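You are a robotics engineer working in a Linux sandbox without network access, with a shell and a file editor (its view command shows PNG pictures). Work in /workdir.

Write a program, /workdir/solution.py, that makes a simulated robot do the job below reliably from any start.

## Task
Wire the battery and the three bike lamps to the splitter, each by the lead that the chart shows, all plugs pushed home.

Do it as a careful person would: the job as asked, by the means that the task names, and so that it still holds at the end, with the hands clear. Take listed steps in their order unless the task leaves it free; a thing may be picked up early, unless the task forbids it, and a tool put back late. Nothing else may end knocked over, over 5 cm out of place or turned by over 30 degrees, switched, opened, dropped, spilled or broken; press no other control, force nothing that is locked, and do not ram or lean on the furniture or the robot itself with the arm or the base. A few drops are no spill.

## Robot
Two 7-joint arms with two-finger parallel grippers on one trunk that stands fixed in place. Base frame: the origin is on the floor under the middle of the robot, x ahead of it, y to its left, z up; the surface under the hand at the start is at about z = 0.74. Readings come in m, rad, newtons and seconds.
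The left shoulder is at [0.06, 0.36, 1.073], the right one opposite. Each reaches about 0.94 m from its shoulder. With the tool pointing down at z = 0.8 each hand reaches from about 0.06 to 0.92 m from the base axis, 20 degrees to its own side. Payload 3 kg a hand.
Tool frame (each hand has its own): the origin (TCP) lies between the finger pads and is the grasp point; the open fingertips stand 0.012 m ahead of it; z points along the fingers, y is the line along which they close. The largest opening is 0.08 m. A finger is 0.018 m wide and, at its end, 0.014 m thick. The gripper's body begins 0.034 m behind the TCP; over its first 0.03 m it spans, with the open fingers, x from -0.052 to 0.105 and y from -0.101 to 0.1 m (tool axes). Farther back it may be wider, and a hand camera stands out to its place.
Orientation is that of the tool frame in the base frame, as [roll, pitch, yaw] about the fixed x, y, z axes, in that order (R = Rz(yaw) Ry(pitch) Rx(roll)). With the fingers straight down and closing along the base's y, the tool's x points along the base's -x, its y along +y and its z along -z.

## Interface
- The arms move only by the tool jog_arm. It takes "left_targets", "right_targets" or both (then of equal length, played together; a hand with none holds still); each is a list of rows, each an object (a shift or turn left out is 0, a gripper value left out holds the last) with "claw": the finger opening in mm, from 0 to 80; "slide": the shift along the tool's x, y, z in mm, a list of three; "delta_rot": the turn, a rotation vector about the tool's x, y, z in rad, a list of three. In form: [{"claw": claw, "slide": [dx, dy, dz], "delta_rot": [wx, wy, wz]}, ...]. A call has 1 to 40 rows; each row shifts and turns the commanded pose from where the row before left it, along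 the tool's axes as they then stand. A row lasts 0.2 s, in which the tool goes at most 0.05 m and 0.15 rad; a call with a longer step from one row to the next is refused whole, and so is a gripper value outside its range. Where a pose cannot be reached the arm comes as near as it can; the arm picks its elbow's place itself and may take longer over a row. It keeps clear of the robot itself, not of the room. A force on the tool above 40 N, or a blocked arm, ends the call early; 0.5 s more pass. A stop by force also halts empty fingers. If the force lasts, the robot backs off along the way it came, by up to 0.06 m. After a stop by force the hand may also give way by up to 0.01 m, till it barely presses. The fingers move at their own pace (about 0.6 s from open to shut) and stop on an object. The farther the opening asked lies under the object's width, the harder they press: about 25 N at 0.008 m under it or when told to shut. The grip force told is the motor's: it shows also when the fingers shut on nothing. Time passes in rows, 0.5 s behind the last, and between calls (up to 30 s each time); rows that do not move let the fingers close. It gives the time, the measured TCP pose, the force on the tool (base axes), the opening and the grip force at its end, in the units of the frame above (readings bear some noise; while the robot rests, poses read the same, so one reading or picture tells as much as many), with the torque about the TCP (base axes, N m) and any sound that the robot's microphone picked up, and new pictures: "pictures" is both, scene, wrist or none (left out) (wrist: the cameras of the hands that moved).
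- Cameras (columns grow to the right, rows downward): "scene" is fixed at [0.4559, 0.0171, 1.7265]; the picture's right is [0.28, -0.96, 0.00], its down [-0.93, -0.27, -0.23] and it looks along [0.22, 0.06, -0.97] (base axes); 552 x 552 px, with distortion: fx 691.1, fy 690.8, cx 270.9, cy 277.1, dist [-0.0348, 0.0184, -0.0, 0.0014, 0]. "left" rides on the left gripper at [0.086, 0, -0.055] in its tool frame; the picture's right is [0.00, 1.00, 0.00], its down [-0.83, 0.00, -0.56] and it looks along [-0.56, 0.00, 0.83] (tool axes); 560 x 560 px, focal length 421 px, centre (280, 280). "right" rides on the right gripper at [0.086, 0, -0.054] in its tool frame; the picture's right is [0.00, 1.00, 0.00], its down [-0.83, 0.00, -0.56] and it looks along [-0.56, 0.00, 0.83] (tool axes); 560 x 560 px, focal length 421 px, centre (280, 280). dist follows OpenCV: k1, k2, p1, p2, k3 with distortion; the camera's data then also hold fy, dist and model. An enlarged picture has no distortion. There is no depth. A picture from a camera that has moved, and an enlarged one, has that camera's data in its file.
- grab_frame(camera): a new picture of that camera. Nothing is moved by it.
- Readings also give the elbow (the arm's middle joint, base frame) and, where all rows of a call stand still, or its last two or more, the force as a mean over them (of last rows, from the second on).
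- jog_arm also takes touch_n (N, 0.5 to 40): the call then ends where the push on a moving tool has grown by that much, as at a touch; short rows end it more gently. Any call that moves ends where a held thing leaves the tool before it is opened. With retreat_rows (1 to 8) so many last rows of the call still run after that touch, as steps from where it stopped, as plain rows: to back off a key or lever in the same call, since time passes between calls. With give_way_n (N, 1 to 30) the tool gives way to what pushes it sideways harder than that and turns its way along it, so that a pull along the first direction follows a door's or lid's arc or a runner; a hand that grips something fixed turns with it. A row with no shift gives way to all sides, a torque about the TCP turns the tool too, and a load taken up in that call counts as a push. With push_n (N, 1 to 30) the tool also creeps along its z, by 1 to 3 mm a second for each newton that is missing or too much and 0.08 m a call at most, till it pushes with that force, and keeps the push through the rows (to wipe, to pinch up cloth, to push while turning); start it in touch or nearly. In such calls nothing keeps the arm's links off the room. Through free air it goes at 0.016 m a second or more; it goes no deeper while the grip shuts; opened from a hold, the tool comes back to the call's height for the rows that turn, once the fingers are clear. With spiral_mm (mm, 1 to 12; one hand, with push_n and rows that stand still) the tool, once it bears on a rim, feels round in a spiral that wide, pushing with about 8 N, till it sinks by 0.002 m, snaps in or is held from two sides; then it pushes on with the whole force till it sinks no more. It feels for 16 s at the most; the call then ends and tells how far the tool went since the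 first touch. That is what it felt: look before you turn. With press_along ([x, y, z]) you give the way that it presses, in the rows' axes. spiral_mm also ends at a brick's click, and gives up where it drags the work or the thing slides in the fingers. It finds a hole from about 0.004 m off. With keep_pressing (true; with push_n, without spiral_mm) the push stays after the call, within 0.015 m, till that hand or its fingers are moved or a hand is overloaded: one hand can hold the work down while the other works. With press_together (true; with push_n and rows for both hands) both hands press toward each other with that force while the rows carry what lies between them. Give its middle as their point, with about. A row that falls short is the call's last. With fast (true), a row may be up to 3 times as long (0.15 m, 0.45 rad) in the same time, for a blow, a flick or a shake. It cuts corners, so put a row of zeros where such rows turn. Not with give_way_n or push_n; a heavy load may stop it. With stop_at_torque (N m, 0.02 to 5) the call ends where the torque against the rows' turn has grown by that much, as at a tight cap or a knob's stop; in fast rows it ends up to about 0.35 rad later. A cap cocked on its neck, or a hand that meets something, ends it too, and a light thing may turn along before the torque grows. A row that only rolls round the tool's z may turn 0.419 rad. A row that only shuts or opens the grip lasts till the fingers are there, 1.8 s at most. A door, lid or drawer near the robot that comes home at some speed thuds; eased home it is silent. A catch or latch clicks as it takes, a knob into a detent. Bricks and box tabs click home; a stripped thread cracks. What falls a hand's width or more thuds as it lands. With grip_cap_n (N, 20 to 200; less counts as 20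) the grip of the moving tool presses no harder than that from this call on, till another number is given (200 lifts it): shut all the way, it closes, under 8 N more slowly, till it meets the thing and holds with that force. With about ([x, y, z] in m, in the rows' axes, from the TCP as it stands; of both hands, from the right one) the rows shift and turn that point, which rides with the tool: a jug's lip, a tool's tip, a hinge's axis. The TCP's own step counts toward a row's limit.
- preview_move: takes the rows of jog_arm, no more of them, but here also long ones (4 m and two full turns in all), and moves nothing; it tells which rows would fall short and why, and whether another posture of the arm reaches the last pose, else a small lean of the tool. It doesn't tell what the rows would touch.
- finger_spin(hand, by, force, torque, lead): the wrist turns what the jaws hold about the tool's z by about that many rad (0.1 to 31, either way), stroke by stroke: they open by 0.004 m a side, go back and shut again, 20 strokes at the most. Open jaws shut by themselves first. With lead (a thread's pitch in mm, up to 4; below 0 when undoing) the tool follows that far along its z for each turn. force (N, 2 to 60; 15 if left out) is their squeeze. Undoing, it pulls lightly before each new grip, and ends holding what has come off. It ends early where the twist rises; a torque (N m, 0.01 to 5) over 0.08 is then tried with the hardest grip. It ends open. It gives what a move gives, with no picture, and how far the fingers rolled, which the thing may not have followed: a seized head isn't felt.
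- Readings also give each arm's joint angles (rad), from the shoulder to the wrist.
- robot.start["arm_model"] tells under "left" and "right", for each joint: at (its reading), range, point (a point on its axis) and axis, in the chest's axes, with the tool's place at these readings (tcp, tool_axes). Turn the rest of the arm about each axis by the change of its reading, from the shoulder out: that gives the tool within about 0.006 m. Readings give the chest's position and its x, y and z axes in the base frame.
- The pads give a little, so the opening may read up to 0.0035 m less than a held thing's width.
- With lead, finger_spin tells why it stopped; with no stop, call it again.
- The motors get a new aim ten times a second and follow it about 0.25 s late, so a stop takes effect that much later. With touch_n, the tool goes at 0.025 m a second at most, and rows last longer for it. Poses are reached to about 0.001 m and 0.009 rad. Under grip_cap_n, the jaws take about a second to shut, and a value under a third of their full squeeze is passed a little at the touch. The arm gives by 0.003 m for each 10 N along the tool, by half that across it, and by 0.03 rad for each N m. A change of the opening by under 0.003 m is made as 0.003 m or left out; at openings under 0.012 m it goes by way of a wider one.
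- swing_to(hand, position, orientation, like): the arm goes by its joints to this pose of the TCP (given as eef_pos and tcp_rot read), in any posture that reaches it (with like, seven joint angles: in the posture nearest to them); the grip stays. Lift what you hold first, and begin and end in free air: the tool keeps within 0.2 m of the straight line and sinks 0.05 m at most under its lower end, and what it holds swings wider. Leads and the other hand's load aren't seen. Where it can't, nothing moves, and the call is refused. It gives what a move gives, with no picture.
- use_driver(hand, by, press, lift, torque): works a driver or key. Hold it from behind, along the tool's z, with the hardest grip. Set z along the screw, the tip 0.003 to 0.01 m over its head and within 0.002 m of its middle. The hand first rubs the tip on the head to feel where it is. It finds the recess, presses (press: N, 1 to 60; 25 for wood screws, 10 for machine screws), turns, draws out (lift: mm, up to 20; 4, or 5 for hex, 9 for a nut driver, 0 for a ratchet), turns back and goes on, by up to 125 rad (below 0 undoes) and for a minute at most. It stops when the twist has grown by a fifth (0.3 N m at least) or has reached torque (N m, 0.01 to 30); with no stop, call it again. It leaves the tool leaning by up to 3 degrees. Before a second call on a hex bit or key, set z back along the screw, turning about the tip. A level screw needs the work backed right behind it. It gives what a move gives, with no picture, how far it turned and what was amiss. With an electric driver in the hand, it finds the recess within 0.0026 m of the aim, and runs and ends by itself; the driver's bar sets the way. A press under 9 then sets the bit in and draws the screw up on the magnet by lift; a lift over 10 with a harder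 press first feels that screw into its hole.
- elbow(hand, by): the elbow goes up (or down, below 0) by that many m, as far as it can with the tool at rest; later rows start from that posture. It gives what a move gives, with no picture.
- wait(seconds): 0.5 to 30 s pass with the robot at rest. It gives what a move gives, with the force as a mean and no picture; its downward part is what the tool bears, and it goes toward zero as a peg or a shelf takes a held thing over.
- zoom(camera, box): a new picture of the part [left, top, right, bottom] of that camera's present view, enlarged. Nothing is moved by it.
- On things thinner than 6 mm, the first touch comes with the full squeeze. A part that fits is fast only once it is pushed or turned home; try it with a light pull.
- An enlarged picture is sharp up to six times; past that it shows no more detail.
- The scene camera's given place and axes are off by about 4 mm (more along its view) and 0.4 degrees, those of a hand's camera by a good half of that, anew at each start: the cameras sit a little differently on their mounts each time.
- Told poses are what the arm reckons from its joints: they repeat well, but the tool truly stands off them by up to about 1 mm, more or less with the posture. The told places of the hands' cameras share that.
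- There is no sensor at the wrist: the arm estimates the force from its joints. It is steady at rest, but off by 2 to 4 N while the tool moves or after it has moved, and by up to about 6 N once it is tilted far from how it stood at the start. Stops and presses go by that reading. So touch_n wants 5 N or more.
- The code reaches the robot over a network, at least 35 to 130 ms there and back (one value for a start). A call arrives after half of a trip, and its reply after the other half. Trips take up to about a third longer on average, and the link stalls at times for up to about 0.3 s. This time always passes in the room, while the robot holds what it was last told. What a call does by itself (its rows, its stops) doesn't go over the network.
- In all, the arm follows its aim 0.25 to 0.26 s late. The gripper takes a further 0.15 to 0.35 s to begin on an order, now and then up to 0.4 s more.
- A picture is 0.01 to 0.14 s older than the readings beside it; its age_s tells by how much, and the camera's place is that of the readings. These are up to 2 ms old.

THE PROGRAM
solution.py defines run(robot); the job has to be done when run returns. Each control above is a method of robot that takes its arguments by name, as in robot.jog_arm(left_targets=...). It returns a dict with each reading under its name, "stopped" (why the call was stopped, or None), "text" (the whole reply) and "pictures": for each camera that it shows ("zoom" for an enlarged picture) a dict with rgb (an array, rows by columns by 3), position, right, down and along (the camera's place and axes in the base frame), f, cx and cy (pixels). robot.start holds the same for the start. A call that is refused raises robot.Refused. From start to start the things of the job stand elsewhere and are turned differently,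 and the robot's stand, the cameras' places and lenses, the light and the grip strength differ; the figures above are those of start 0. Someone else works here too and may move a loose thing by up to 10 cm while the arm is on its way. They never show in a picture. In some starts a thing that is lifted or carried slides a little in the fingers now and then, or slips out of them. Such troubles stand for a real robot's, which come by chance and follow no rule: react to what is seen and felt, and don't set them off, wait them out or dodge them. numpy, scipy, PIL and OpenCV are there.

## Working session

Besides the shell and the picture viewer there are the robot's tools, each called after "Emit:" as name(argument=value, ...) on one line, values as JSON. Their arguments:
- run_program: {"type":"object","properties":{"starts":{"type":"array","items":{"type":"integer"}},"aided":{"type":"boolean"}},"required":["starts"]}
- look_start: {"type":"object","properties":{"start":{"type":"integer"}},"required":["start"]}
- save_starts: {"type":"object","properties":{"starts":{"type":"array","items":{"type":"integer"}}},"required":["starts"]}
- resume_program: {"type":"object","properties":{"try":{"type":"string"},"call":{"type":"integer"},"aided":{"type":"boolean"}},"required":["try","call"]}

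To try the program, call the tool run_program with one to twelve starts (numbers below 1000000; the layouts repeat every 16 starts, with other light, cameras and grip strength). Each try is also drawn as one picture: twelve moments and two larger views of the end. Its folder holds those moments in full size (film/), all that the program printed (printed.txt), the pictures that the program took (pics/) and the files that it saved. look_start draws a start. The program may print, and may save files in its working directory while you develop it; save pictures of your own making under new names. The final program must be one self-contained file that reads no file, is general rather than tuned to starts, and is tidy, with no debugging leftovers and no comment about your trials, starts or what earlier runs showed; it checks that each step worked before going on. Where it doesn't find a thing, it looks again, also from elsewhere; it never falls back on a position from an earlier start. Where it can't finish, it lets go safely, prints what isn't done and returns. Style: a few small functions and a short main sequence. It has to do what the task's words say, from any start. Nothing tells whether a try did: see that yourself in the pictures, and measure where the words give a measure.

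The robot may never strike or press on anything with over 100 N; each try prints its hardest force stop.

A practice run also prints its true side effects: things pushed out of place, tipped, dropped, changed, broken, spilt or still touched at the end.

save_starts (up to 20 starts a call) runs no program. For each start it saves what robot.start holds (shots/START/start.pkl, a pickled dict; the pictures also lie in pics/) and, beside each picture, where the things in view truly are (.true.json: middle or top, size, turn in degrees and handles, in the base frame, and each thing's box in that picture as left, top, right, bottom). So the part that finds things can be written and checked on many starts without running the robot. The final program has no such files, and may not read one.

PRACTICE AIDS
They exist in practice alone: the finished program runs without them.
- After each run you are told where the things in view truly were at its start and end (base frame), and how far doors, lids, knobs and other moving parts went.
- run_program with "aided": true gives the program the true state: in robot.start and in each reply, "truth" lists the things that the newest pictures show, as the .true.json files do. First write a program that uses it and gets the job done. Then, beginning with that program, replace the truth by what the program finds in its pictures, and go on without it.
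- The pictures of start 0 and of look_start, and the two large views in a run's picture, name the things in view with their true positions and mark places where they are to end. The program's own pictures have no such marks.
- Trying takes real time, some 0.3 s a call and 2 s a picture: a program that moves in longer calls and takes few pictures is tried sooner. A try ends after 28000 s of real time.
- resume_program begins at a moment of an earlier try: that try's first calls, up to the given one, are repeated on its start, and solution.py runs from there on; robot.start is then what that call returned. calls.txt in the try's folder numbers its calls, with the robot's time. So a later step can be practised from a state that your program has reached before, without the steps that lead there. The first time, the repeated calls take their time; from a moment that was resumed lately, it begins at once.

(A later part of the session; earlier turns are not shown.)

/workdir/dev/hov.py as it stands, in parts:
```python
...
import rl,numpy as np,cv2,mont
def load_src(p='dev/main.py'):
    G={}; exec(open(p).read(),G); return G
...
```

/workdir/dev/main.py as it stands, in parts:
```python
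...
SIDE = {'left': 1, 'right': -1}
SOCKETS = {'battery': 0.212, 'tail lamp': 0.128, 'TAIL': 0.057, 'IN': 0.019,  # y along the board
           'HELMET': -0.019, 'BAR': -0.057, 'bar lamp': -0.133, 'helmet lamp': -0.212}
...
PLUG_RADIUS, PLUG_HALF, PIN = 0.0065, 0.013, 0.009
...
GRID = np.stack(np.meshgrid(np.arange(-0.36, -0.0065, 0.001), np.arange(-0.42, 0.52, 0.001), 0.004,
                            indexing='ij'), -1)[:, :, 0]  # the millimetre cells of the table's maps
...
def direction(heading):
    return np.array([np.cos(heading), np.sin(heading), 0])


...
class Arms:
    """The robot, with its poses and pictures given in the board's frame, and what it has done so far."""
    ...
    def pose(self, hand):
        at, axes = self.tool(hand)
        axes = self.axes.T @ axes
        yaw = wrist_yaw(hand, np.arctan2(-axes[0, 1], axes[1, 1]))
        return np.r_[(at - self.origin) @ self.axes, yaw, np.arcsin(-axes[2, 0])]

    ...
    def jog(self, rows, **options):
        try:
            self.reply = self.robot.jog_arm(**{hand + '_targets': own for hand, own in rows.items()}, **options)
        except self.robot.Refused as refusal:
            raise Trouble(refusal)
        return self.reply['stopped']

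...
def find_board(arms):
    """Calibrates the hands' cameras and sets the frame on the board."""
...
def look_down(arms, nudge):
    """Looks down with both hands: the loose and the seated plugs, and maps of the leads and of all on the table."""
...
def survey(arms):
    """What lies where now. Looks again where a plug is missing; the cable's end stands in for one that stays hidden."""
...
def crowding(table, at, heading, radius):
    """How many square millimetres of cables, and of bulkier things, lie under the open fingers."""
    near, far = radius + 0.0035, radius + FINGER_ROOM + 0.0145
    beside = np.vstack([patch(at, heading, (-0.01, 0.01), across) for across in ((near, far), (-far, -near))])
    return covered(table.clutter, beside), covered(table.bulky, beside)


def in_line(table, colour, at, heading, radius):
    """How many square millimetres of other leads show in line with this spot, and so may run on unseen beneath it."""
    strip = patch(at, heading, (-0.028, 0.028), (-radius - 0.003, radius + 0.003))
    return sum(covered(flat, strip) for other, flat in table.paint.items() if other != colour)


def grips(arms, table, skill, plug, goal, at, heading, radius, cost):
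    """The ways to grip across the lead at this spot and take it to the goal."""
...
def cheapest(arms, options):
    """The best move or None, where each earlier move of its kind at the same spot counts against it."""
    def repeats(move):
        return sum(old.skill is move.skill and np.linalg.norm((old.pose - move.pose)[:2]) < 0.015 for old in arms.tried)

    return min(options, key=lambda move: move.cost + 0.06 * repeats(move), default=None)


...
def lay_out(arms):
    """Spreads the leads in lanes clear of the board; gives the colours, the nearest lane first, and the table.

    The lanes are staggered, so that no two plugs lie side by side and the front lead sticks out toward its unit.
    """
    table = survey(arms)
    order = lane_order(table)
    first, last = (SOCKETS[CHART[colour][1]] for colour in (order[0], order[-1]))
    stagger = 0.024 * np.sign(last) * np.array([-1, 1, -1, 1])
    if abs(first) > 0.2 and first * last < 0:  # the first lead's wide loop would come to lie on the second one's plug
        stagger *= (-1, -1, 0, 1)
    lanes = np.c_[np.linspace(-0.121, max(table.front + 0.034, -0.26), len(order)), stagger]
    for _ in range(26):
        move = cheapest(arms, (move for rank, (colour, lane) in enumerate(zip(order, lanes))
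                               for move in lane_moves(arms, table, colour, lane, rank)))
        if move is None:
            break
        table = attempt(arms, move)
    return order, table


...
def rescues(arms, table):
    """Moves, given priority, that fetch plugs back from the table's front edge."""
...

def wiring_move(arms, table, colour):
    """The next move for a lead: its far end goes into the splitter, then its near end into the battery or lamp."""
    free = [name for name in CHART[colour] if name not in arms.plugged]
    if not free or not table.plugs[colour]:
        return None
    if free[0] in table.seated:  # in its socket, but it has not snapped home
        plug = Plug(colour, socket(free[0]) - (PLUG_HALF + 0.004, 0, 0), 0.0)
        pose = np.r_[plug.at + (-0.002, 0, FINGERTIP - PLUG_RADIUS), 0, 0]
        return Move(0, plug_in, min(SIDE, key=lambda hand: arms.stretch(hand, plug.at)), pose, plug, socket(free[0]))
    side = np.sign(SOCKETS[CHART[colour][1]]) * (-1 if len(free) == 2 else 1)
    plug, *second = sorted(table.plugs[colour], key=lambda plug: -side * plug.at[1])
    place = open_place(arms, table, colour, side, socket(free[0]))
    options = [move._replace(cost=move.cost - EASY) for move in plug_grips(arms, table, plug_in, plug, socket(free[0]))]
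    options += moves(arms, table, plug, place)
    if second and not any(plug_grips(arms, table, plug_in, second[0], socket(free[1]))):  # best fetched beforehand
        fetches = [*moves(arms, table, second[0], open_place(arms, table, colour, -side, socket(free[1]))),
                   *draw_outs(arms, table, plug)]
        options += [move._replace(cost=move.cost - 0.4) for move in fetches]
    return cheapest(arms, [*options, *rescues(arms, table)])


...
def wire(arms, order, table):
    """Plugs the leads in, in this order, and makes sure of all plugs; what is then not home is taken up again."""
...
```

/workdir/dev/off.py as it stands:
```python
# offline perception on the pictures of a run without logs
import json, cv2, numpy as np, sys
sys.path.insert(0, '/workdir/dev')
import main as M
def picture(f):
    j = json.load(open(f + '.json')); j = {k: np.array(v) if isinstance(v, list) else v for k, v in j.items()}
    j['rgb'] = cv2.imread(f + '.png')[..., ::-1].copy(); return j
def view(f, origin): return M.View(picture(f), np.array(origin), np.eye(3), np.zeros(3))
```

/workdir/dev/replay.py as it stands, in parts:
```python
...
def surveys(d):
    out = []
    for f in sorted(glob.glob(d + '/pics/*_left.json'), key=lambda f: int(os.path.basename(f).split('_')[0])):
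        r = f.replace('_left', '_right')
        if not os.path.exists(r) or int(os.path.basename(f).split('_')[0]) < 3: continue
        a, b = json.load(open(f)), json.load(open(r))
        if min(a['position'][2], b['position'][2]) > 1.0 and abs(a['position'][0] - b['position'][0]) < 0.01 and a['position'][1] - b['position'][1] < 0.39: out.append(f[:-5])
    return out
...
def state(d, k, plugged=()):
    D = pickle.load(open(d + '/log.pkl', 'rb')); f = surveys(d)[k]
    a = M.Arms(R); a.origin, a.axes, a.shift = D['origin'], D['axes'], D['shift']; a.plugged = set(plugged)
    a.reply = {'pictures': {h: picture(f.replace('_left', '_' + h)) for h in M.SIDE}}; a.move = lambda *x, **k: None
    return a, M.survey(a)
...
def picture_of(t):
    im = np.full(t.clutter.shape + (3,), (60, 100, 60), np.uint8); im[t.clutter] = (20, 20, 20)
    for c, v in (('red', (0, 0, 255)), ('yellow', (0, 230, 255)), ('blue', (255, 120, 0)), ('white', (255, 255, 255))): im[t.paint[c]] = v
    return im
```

View /tmp/m.png

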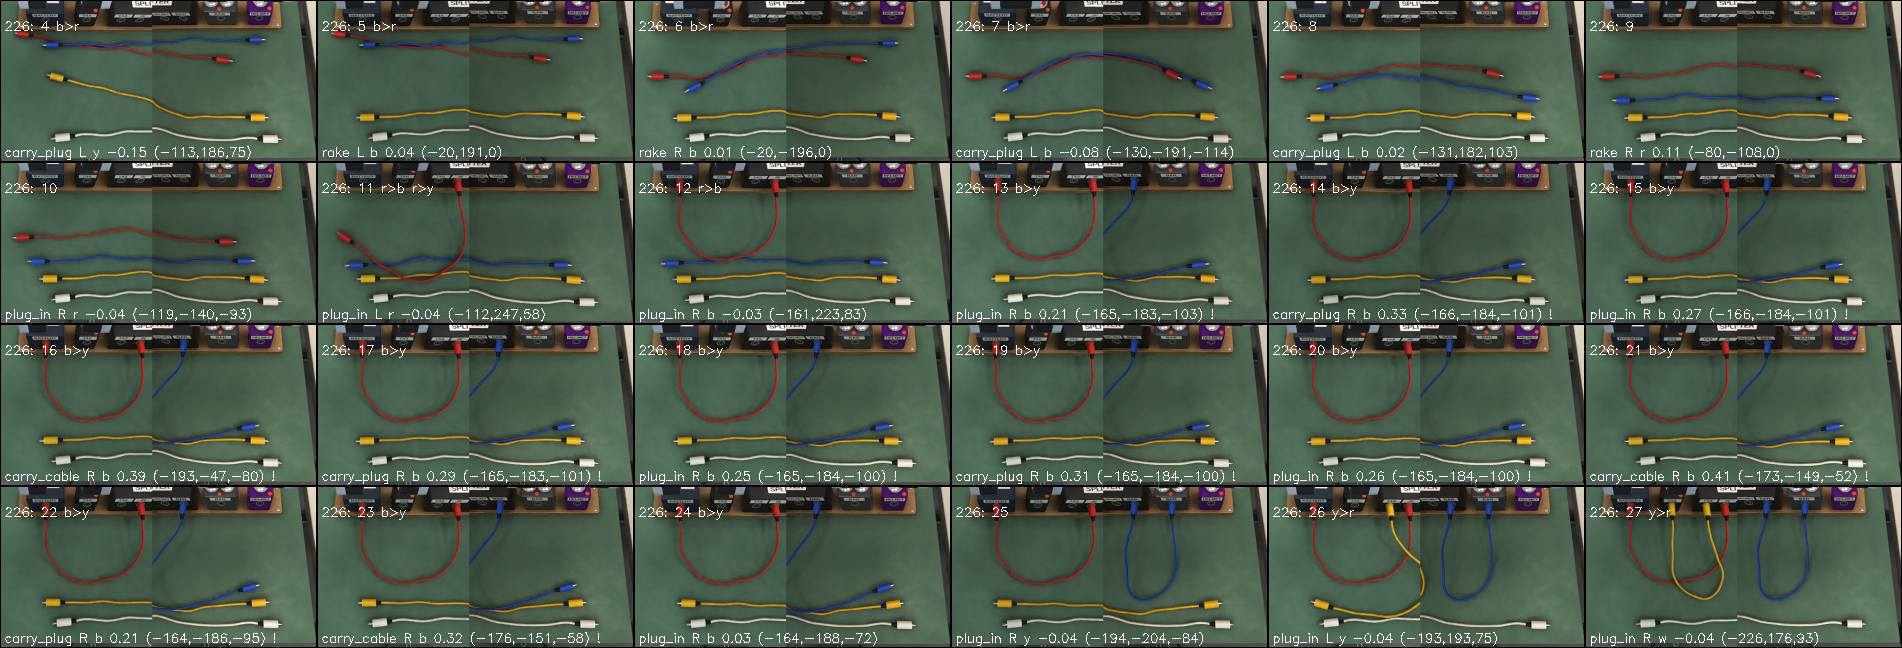

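```bash
cd /workdir && cat > /tmp/t.py <<'EOF'
import sys; sys.path.insert(0,'/workdir/dev')
from replay import *
a,t=state('runs/067_start226',13,('IN','battery','BAR'))
print(t.plugs)
for plug in (t.plugs['blue'][0], t.plugs['yellow'][0]):
  for back in (0.002,0.006,0.010,-0.002,-0.006):
    at=plug.at-back*M.direction(plug.heading)
    print(plug.colour, back, [M.crowding(t,at,plug.heading+np.radians(s),M.PLUG_RADIUS) for s in (0,10,-10,20,-20)], M.in_line(t,plug.colour,at,plug.heading,M.PLUG_RADIUS))
im=picture_of(t); im[t.bulky]=(255,0,255)
i,j=((t.plugs['blue'][0].at-M.GRID[0,0])[:2]*1000).astype(int)
cv2.imwrite('/tmp/m.png',cv2.resize(im[i-80:i+40,j-70:j+130][::-1,::-1],None,fx=5,fy=5,interpolation=0))
EOF
python /tmp/t.py; for s in 194 210 242; do echo == $s; grep "move" runs/067_start$s/notes.txt | cut -c1-130; done
```

```text
{'red': [], 'yellow': [Plug(colour='yellow', at=array([-0.18982329, -0.20112509,  0.0065    ]), heading=np.float64(4.643377939114482)), Plug(colour='yellow', at=array([-0.19016029,  0.20074062,  0.0065    ]), heading=np.float64(1.5988429979775927))], 'blue': [Plug(colour='blue', at=array([-0.16492508, -0.18513979,  0.0065    ]), heading=np.float64(4.838214958340061))], 'white': [Plug(colour='white', at=array([-0.22696538, -0.22481777,  0.0065    ]), heading=np.float64(4.712969046599821)), Plug(colour='white', at=array([-0.22416641,  0.1774487 ,  0.0065    ]), heading=np.float64(1.6767941943735627))]}
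blue 0.002 [(146, 80), (138, 97), (139, 56), (142, 118), (134, 35)] 0
blue 0.006 [(143, 47), (134, 64), (140, 21), (130, 84), (139, 12)] 0
blue 0.01 [(139, 18), (131, 34), (146, 3), (123, 52), (154, 12)] 0
blue -0.002 [(148, 110), (145, 128), (140, 88), (143, 132), (134, 68)] 0
blue -0.006 [(153, 138), (151, 144), (141, 112), (134, 131), (125, 93)] 0
yellow 0.002 [(80, 73), (107, 94), (56, 48), (137, 123), (43, 27)] 0
yellow 0.006 [(116, 109), (145, 136), (91, 86), (162, 159), (71, 64)] 0
yellow 0.01 [(152, 146), (176, 173), (124, 121), (179, 178), (106, 102)] 0
yellow -0.002 [(45, 38), (68, 60), (26, 16), (104, 82), (22, 9)] 0
yellow -0.006 [(14, 9), (34, 29), (6, 0), (58, 52), (8, 7)] 0
== 194
[7s #3] move carry_plug L c=-0.22 w(-171,141,97) at(-171,139,97) to(-226,176)
[30s #12] move rake R c=-0.14 w(-99,-204,-76) at(-72,-196,0) to(-110,-182)
[47s #17] move carry_plug R c=-0.22 w(-120,-208,-87) at(-120,-206,-87) to(-226,-224)
[70s #26] move carry_plug R c=-0.15 y(-140,-145,-99) at(-140,-143,-99) to(-191,-200)
[92s #35] move carry_plug L c=-0.15 y(-113,188,76) at(-114,186,76) to(-191,200)
[117s #45] move rake L c=0.01 b(-42,199,90) at(-20,191,0) to(-110,178)
[135s #50] move rake R c=0.01 b(-43,-204,-87) at(-21,-196,0) to(-110,-182)
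[152s #55] move carry_plug L c=-0.08 b(-126,-196,-112) at(-125,-194,-112) to(-156,-208)
[175s #64] move rake L c=0.06 b(-121,184,106) at(-83,126,0) to(-110,117)
[191s #69] move carry_cable L c=0.05 b(-126,185,90) at(-121,123,94) to(-156,224)
[215s #79] move carry_plug L c=-0.01 r(-141,293,79) at(-142,291,79) to(-121,245)
[236s #88] move plug_in R c=-0.04 r(-116,-154,-77) at(-117,-152,-77) to(0,19)
[268s #102] move plug_in L c=-0.04 r(-124,229,51) at(-125,228,51) to(0,212)
[299s #116] move plug_in R c=-0.04 b(-158,225,89) at(-158,223,89) to(0,-57)
[333s #130] move plug_in R c=-0.04 b(-149,-180,-62) at(-150,-179,-62) to(0,-133)
[363s #144] move plug_in R c=-0.04 y(-192,-203,-92) at(-192,-201,-92) to(0,57)
[396s #158] move plug_in L c=-0.04 y(-193,204,67) at(-194,203,67) to(0,128)
[435s #172] move plug_in R c=-0.04 w(-227,178,92) at(-227,176,92) to(0,-19)
[472s #186] move plug_in R c=-0.04 w(-232,-226,-69) at(-233,-224,-69) to(0,-212)
== 210
[7s #3] move carry_plug L c=-0.22 w(-173,142,97) at(-172,140,97) to(-226,176)
[31s #12] move rake R c=-0.14 w(-96,-203,-77) at(-69,-195,0) to(-110,-181)
[47s #17] move carry_plug R c=-0.22 w(-118,-206,-90) at(-118,-204,-90) to(-226,-224)
[69s #26] move carry_plug R c=-0.15 y(-139,-147,-97) at(-138,-145,-97) to(-191,-200)
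[92s #35] move carry_plug L c=-0.15 y(-115,191,76) at(-115,189,76) to(-191,200)
[117s #45] move rake L c=0.04 b(-44,201,90) at(-24,163,0) to(-110,152)
[132s #49] move rake R c=0.04 b(-29,-201,-83) at(-20,-166,0) to(-110,-154)
[150s #54] move carry_plug R c=-0.05 b(-128,203,109) at(-128,201,109) to(-156,224)
[174s #64] move carry_plug R c=0.05 b(-114,-173,-87) at(-114,-171,-77) to(-156,-176)
[196s #74] move rake L c=0.08 r(-66,244,68) at(-41,237,0) to(-110,220)
[212s #78] move carry_plug R c=0.05 r(-130,-148,-82) at(-130,-146,-82) to(-121,-224)
[235s #88] move plug_in R c=-0.04 r(-120,-227,-91) at(-120,-225,-91) to(0,19)
[267s #102] move plug_in L c=-0.00 r(-129,183,77) at(-129,182,77) to(0,212)
[297s #116] move plug_in R c=-0.04 b(-155,224,94) at(-155,222,94) to(0,-57)
[330s #130] move plug_in R c=-0.04 b(-152,-186,-71) at(-153,-184,-71) to(0,-133)
[372s #147] move plug_in R c=-0.04 y(-190,-203,-95) at(-190,-201,-95) to(0,57)
[419s #164] move plug_in L c=-0.04 y(-193,207,64) at(-194,206,64) to(0,128)
[450s #178] move plug_in R c=-0.04 w(-227,179,90) at(-227,177,90) to(0,-19)
[481s #192] move plug_in R c=-0.04 w(-232,-226,-68) at(-232,-224,-68) to(0,-212)
== 242
[7s #3] move carry_plug L c=-0.22 w(-171,141,97) at(-171,139,97) to(-226,176)
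[30s #12] move rake R c=-0.14 w(-97,-200,-77) at(-76,-193,0) to(-110,-179)
[47s #17] move carry_plug R c=-0.22 w(-120,-205,-89) at(-120,-203,-89) to(-226,-224)
[71s #26] move carry_plug R c=-0.15 y(-139,-146,-97) at(-139,-144,-97) to(-191,-200)
[94s #35] move carry_plug L c=-0.15 y(-114,188,75) at(-114,186,75) to(-191,200)
[118s #45] move rake L c=0.03 b(-42,199,90) at(-20,191,0) to(-110,178)
[135s #50] move rake R c=0.01 b(-40,-203,-88) at(-20,-195,0) to(-110,-181)
[152s #55] move carry_plug L c=-0.08 b(-129,-194,-113) at(-128,-192,-113) to(-156,-209)
[176s #64] move carry_cable L c=0.08 b(-121,185,100) at(-109,124,94) to(-156,224)
[200s #74] move plug_in R c=-0.04 r(-119,-105,-78) at(-119,-103,-78) to(0,19)
[232s #88] move plug_in L c=-0.04 r(-128,270,71) at(-129,268,71) to(0,212)
[265s #102] move plug_in R c=-0.04 b(-156,223,89) at(-156,221,89) to(0,-57)
[299s #116] move plug_in R c=-0.04 b(-145,-180,-65) at(-146,-178,-65) to(0,-133)
[330s #130] move plug_in R c=-0.04 y(-191,-199,-94) at(-191,-197,-94) to(0,57)
[363s #144] move plug_in L c=-0.04 y(-193,208,67) at(-193,206,67) to(0,128)
[399s #158] move plug_in R c=-0.04 w(-228,177,92) at(-228,175,92) to(0,-19)
[431s #172] move plug_in R c=-0.04 w(-232,-228,-66) at(-233,-226,-66) to(0,-212)
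```

View /tmp/m.png

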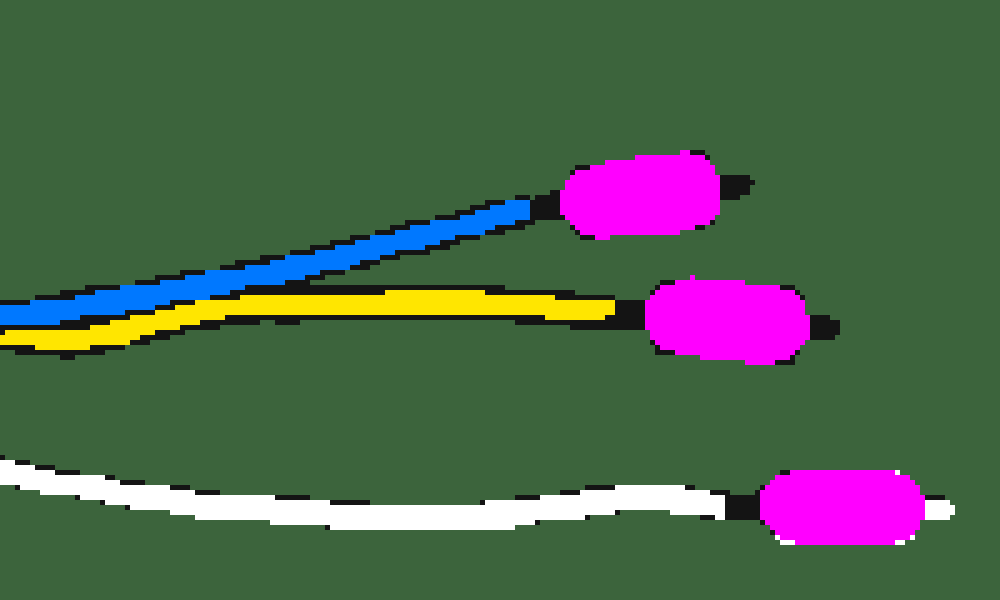

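```bash
cd /workdir && python - <<'EOF'
s=open('dev/main.py').read()
s=s.replace("""    stagger = 0.024 * np.sign(last) * np.array([-1, 1, -1, 1])
    if abs(first) > 0.2 and first * last < 0:  # the first lead's wide loop would come to lie on the second one's plug
        stagger *= (-1, -1, 0, 1)
    lanes = np.c_[np.linspace(-0.121, max(table.front + 0.034, -0.26), len(order)), stagger]
""","""    wide = abs(first) > 0.2 and first * last < 0  # the second lane's plug has to stick out past the first lead's loop
    stagger = np.sign(last) * np.array([0.024, -0.044, 0, 0.044] if wide else [-0.024, 0.024, -0.024, 0.024])
    lanes = np.c_[np.linspace(-0.121, max(table.front + 0.034, -0.26), len(order)), stagger]
""")
s=s.replace('''def wiring_move(arms''','''def clearings(arms, table, plug):
    """Moves that take this plug, or one right beside it, by the nose and draw it farther out along its lane."""
    for near in sum(table.plugs.values(), []):
        place = near.at + (0, 0.045 * np.sign(near.at[1]), 0)
        if near.heading is not None and np.linalg.norm(near.at - plug.at) < 0.04 and abs(place[1]) < 0.275:
            nose = near.at + 0.006 * direction(near.heading)
            yield from grips(arms, table, carry_plug, near, place, nose, near.heading, PLUG_RADIUS, 0.05)


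def wiring_move(arms''')
s=s.replace("""    return cheapest(arms, [*options, *rescues(arms, table)])""","""    return cheapest(arms, [*options, *clearings(arms, table, plug), *rescues(arms, table)])""")
open('dev/main.py','w').write(s)
EOF
cat > /tmp/t.py <<'EOF'
import sys,glob,re; sys.path.insert(0,'/workdir/dev')
from replay import *
from multiprocessing import Pool
C={'r':'red','b':'blue','y':'yellow','w':'white'}
jobs=[]
for f in sorted(glob.glob('runs/0[5-6]*/notes.txt')):
    d=os.path.dirname(f); k=-1; plugged=[]; L=[l.split() for l in open(f)]; started=False
    n=sum(len(w)>2 and w[2] in('look','map') for w in L); off=len(surveys(d))-n
    for i,w in enumerate(L):
        if len(w)<3: continue
        if w[2] in ('look','map'): k+=1
        if w[2]=='move':
            started|=w[3]=='plug_in'
            if started and float(w[5][2:])>0.0: jobs.append((d,k+off,tuple(plugged),C[w[6][0]],' '.join(w[3:])))
            if w[3]=='plug_in':
                y=int(w[8][:-1].split(',')[1])/1000; plugged.append(min(M.SOCKETS,key=lambda n:abs(M.SOCKETS[n]-y)))
def job(j):
    d,k,pl,c,txt=j
    a,t=state(d,k,pl); m=M.wiring_move(a,t,c)
    if m is None: return f'{d} {txt} -> None'
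    return f"{d[5:]} {k} {txt} -> {m.cost:.2f} {m.skill.__name__} {m.plug.colour} at({m.pose[0]*1000:.0f},{m.pose[1]*1000:.0f},{np.degrees(m.pose[3]):.0f}) to({m.goal[0]*1000:.0f},{m.goal[1]*1000:.0f})"
for r in Pool(4).imap(job,jobs): print(r)
EOF
OMP_NUM_THREADS=1 timeout 550 python /tmp/t.py
```

```text
052_start112 15 plug_in L c=0.02 w(-148,185,89) at(-148,183,99) to(0,-19) -> 0.07 plug_in white at(-148,183,99) to(0,-19)
052_start114 14 plug_in R c=0.04 b(-124,-194,-30) at(-126,-193,-40) to(0,-133) -> 0.08 plug_in blue at(-126,-193,-40) to(0,-133)
052_start114 15 plug_in R c=0.01 r(-204,-212,175) at(-202,-213,185) to(0,19) -> -0.01 draw_out red at(-202,-213,-175) to(-135,-230)
052_start114 16 carry_plug R c=0.07 r(-204,-212,175) at(-202,-213,185) to(-146,-201) -> 0.00 draw_out red at(-202,-213,-175) to(-135,-230)
052_start114 17 plug_in R c=0.05 r(-144,-199,11) at(-146,-199,11) to(0,19) -> -0.03 carry_cable red at(-109,-202,18) to(-146,200)
052_start115 17 plug_in R c=0.07 b(-137,-201,-82) at(-137,-199,-92) to(0,-133) -> 0.05 carry_plug yellow at(-157,-231,-92) to(-157,-270)
052_start115 18 carry_plug R c=0.10 b(-139,-202,-72) at(-139,-200,-82) to(-188,-217) -> 0.05 plug_in blue at(-139,-200,-82) to(0,-133)
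052_start115 19 plug_in R c=0.06 b(-138,-202,-72) at(-139,-200,-82) to(0,-133) -> 0.06 plug_in blue at(-139,-200,-82) to(0,-133)
052_start115 20 carry_cable R c=0.21 b(-138,-203,-70) at(-162,-122,-81) to(-188,-217) -> 0.12 plug_in blue at(-139,-201,-80) to(0,-133)
052_start115 22 carry_cable R c=0.31 y(-209,-244,-96) at(-155,28,-95) to(-146,-206) -> 0.31 carry_cable yellow at(-155,28,-95) to(-146,-206)
052_start115 23 carry_cable R c=0.14 y(-207,-190,-120) at(-182,-142,-101) to(-146,-212) -> -0.32 carry_cable yellow at(-83,98,-27) to(-146,199)
052_start115 24 plug_in L c=0.04 y(-169,-206,-120) at(-168,-204,-130) to(0,57) -> -0.33 carry_cable yellow at(-80,85,-26) to(-148,200)
052_start115 25 carry_cable L c=0.14 y(-43,78,-67) at(-92,146,-17) to(-148,200) -> 0.14 carry_cable yellow at(-92,146,-17) to(-148,200)
052_start115 26 carry_cable R c=0.08 y(-173,196,138) at(-139,165,131) to(-148,200) -> 0.07 carry_cable yellow at(-146,172,136) to(-148,200)
052_start115 29 carry_cable R c=0.07 r(-150,-202,-90) at(-148,-164,-95) to(-150,-200) -> -0.04 plug_in red at(-150,-200,-90) to(0,19)
052_start121 13 plug_in R c=0.03 r(-170,-174,-103) at(-170,-172,-103) to(0,19) -> 0.05 plug_in red at(-170,-172,-103) to(0,19)
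052_start153 11 plug_in R c=0.05 b(-114,178,96) at(-114,176,96) to(0,-57) -> 0.05 plug_in blue at(-114,176,96) to(0,-57)
052_start169 11 plug_in R c=0.05 b(-120,179,90) at(-120,177,90) to(0,-57) -> 0.05 plug_in blue at(-120,177,90) to(0,-57)
052_start185 13 plug_in R c=0.05 b(-135,175,86) at(-135,173,86) to(0,-57) -> 0.11 plug_in blue at(-135,173,86) to(0,-57)
052_start185 15 plug_in R c=0.04 r(-167,-185,-89) at(-167,-183,-89) to(0,19) -> 0.04 plug_in red at(-167,-183,-89) to(0,19)
066_start130 14 plug_in R c=0.10 b(-155,176,87) at(-155,174,97) to(0,-57) -> 0.10 plug_in blue at(-155,174,97) to(0,-57)
066_start146 14 plug_in R c=0.10 b(-181,178,97) at(-180,176,97) to(0,-57) -> 0.10 plug_in blue at(-180,176,97) to(0,-57)
066_start147 18 plug_in L c=0.02 r(-192,-180,-99) at(-192,-178,-99) to(0,19) -> 0.02 plug_in red at(-192,-178,-99) to(0,19)
066_start162 13 plug_in R c=0.11 b(-142,179,92) at(-142,177,82) to(0,-57) -> 0.11 plug_in blue at(-142,177,82) to(0,-57)
066_start162 14 plug_in R c=0.12 b(-147,180,88) at(-147,178,88) to(0,-57) -> 0.12 plug_in blue at(-147,178,88) to(0,-57)
066_start178 10 plug_in R c=0.06 b(-145,175,90) at(-145,173,80) to(0,-57) -> 0.02 plug_in blue at(-142,173,86) to(0,-57)
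066_start178 19 carry_cable R c=0.09 r(-47,-162,4) at(-84,-163,-19) to(-150,200) -> 0.09 carry_cable red at(-84,-163,-19) to(-150,200)
066_start217 13 plug_in R c=0.06 r(-171,-172,-105) at(-170,-170,-105) to(0,19) -> 0.06 plug_in red at(-170,-170,-105) to(0,19)
066_start233 13 plug_in R c=0.04 r(-170,-175,-102) at(-170,-173,-102) to(0,19) -> 0.04 plug_in red at(-170,-173,-102) to(0,19)
066_start249 12 plug_in R c=0.01 b(-123,179,89) at(-123,177,89) to(0,-57) -> 0.01 plug_in blue at(-123,177,89) to(0,-57)
066_start249 14 plug_in R c=0.06 r(-170,-178,-98) at(-169,-176,-98) to(0,19) -> 0.06 plug_in red at(-169,-176,-98) to(0,19)
067_start226 13 plug_in R c=0.21 b(-165,-185,-83) at(-165,-183,-103) to(0,-133) -> 0.07 carry_plug yellow at(-190,-207,-104) to(-190,-246)
067_start226 14 carry_plug R c=0.33 b(-166,-186,-81) at(-166,-184,-101) to(-146,-212) -> 0.07 carry_plug yellow at(-190,-208,-103) to(-190,-247)
067_start226 15 plug_in R c=0.27 b(-165,-186,-81) at(-166,-184,-101) to(0,-133) -> 0.07 carry_plug yellow at(-190,-208,-103) to(-190,-247)
067_start226 16 carry_cable R c=0.39 b(-166,-186,-80) at(-193,-47,-80) to(-146,-178) -> 0.07 carry_plug yellow at(-190,-208,-102) to(-190,-247)
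067_start226 17 carry_plug R c=0.29 b(-165,-185,-81) at(-165,-183,-101) to(-146,-177) -> 0.07 carry_plug yellow at(-190,-208,-103) to(-190,-247)
067_start226 18 plug_in R c=0.25 b(-165,-186,-80) at(-165,-184,-100) to(0,-133) -> 0.07 carry_plug yellow at(-190,-208,-101) to(-190,-247)
067_start226 19 carry_plug R c=0.31 b(-165,-186,-80) at(-165,-184,-100) to(-146,-178) -> 0.07 carry_plug yellow at(-190,-207,-101) to(-190,-246)
067_start226 20 plug_in R c=0.26 b(-165,-186,-80) at(-165,-184,-100) to(0,-133) -> 0.07 carry_plug yellow at(-190,-208,-101) to(-190,-247)
067_start226 21 carry_cable R c=0.41 b(-165,-186,-79) at(-173,-149,-52) to(-146,-200) -> 0.07 carry_plug yellow at(-191,-208,-100) to(-191,-247)
067_start226 22 carry_plug R c=0.21 b(-164,-188,-75) at(-164,-186,-95) to(-146,-192) -> 0.06 carry_plug yellow at(-191,-210,-86) to(-191,-249)
067_start226 23 carry_cable R c=0.32 b(-164,-188,-74) at(-176,-151,-58) to(-146,-200) -> 0.06 carry_plug yellow at(-192,-211,-86) to(-192,-250)
067_start226 24 plug_in R c=0.03 b(-163,-189,-72) at(-164,-188,-72) to(0,-133) -> 0.03 plug_in blue at(-164,-188,-72) to(0,-133)
```

```bash
cd /workdir && sed -n 118,123p runs/067_start226/calls.txt | cut -c1-150; cat > dev/wirerest.py <<'EOF'

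def _run(robot):
    arms = Arms(robot)
    arms.jog({h: [{'claw': 80}, {}, {}] for h in SIDE}, pictures='wrist')
    find_board(arms)
    arms.plugged = set(look_down(arms, 0).seated)
    arms.seats = {n: ('left' if SOCKETS[n] > 0 else 'right', SOCKETS[n]) for n in arms.plugged}
    wire(arms, ('red', 'blue', 'yellow', 'white'), survey(arms))
    print(len(arms.plugged))
EOF
cat dev/main.py dev/dbg.py dev/wirerest.py > solution.py
```

```text
118 307.2 s jog_arm
119 308.2 s jog_arm
120 311.3 s jog_arm
121 318.6 s jog_arm
122 319.7 s jog_arm
123 321.4 s jog_arm
```

Emit:
resume_program(try="067_start226", call=120)

```text
start 226: the program ran to its end; ended at 623 s after 152 calls; force stops 0; side effects: none; picture: runs/068_start226/film.png
truly, at the start (base frame, m): blue lead middle [0.577, -0.023, 0.744]; blue plug middle [0.57, 0.179, 0.747], turned 1.0 degrees; blue plug middle [0.58, -0.225, 0.746], turned -179.0 degrees; red lead middle [0.563, 0.044, 0.743]; red plug middle [0.595, 0.243, 0.746], turned -8.0 degrees; red plug middle [0.535, -0.156, 0.746], turned 171.0 degrees; white lead middle [0.482, -0.076, 0.744]; white plug middle [0.442, 0.12, 0.746], turned 7.0 degrees; white plug middle [0.518, -0.274, 0.746], turned -170.0 degrees; yellow lead middle [0.496, 0.034, 0.743]; yellow plug middle [0.507, 0.235, 0.746], turned -5.0 degrees; yellow plug middle [0.473, -0.167, 0.746], turned 172.0 degrees; pedal platform middle [0.627, 0.41, 0.81], turned -90.0 degrees; spindle nut middle [0.544, 0.44, 0.763], turned -90.0 degrees; wiring chart middle [0.831, 0.003, 0.873], turned -91.0 degrees
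truly, at the end (base frame, m): blue lead middle [0.495, -0.117, 0.764]; blue plug middle [0.599, -0.077, 0.782], turned 90.0 degrees; blue plug middle [0.599, -0.153, 0.782], turned 90.0 degrees; red lead middle [0.504, 0.097, 0.76]; red plug middle [0.599, 0.192, 0.782], turned -90.0 degrees; red plug middle [0.599, -0.001, 0.782], turned -90.0 degrees; white lead middle [0.501, -0.134, 0.769]; white plug middle [0.599, -0.039, 0.782], turned -90.0 degrees; white plug middle [0.599, -0.232, 0.782], turned -90.0 degrees; yellow lead middle [0.495, 0.062, 0.762]; yellow plug middle [0.599, 0.108, 0.782], turned -90.0 degrees; yellow plug middle [0.599, 0.037, 0.782], turned -90.0 degrees; pedal platform middle [0.627, 0.41, 0.81], turned -90.0 degrees; spindle nut middle [0.544, 0.44, 0.763], turned -90.0 degrees; wiring chart middle [0.831, 0.003, 0.873], turned -91.0 degrees
8
```

```bash
cd /workdir && grep "move\|trouble" runs/068_start226/notes.txt | cut -c1-130; cat dev/main.py dev/dbg.py > solution.py; cp dev/main.py dev/main_v8.py
```

```text
[325s #5] move carry_plug R c=0.07 y(-189,-202,-94) at(-190,-208,-104) to(-189,-247)
[349s #16] move plug_in R c=-0.04 b(-142,-230,-44) at(-144,-228,-44) to(0,-133)
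[377s #30] move plug_in R c=-0.04 y(-189,-243,-90) at(-189,-241,-90) to(0,57)
[409s #44] move plug_in L c=-0.04 y(-191,164,75) at(-191,163,75) to(0,128)
[440s #58] move plug_in R c=-0.04 w(-225,177,96) at(-225,175,96) to(0,-19)
[476s #73] move plug_in R c=-0.04 w(-230,-229,-66) at(-231,-227,-66) to(0,-212)
```

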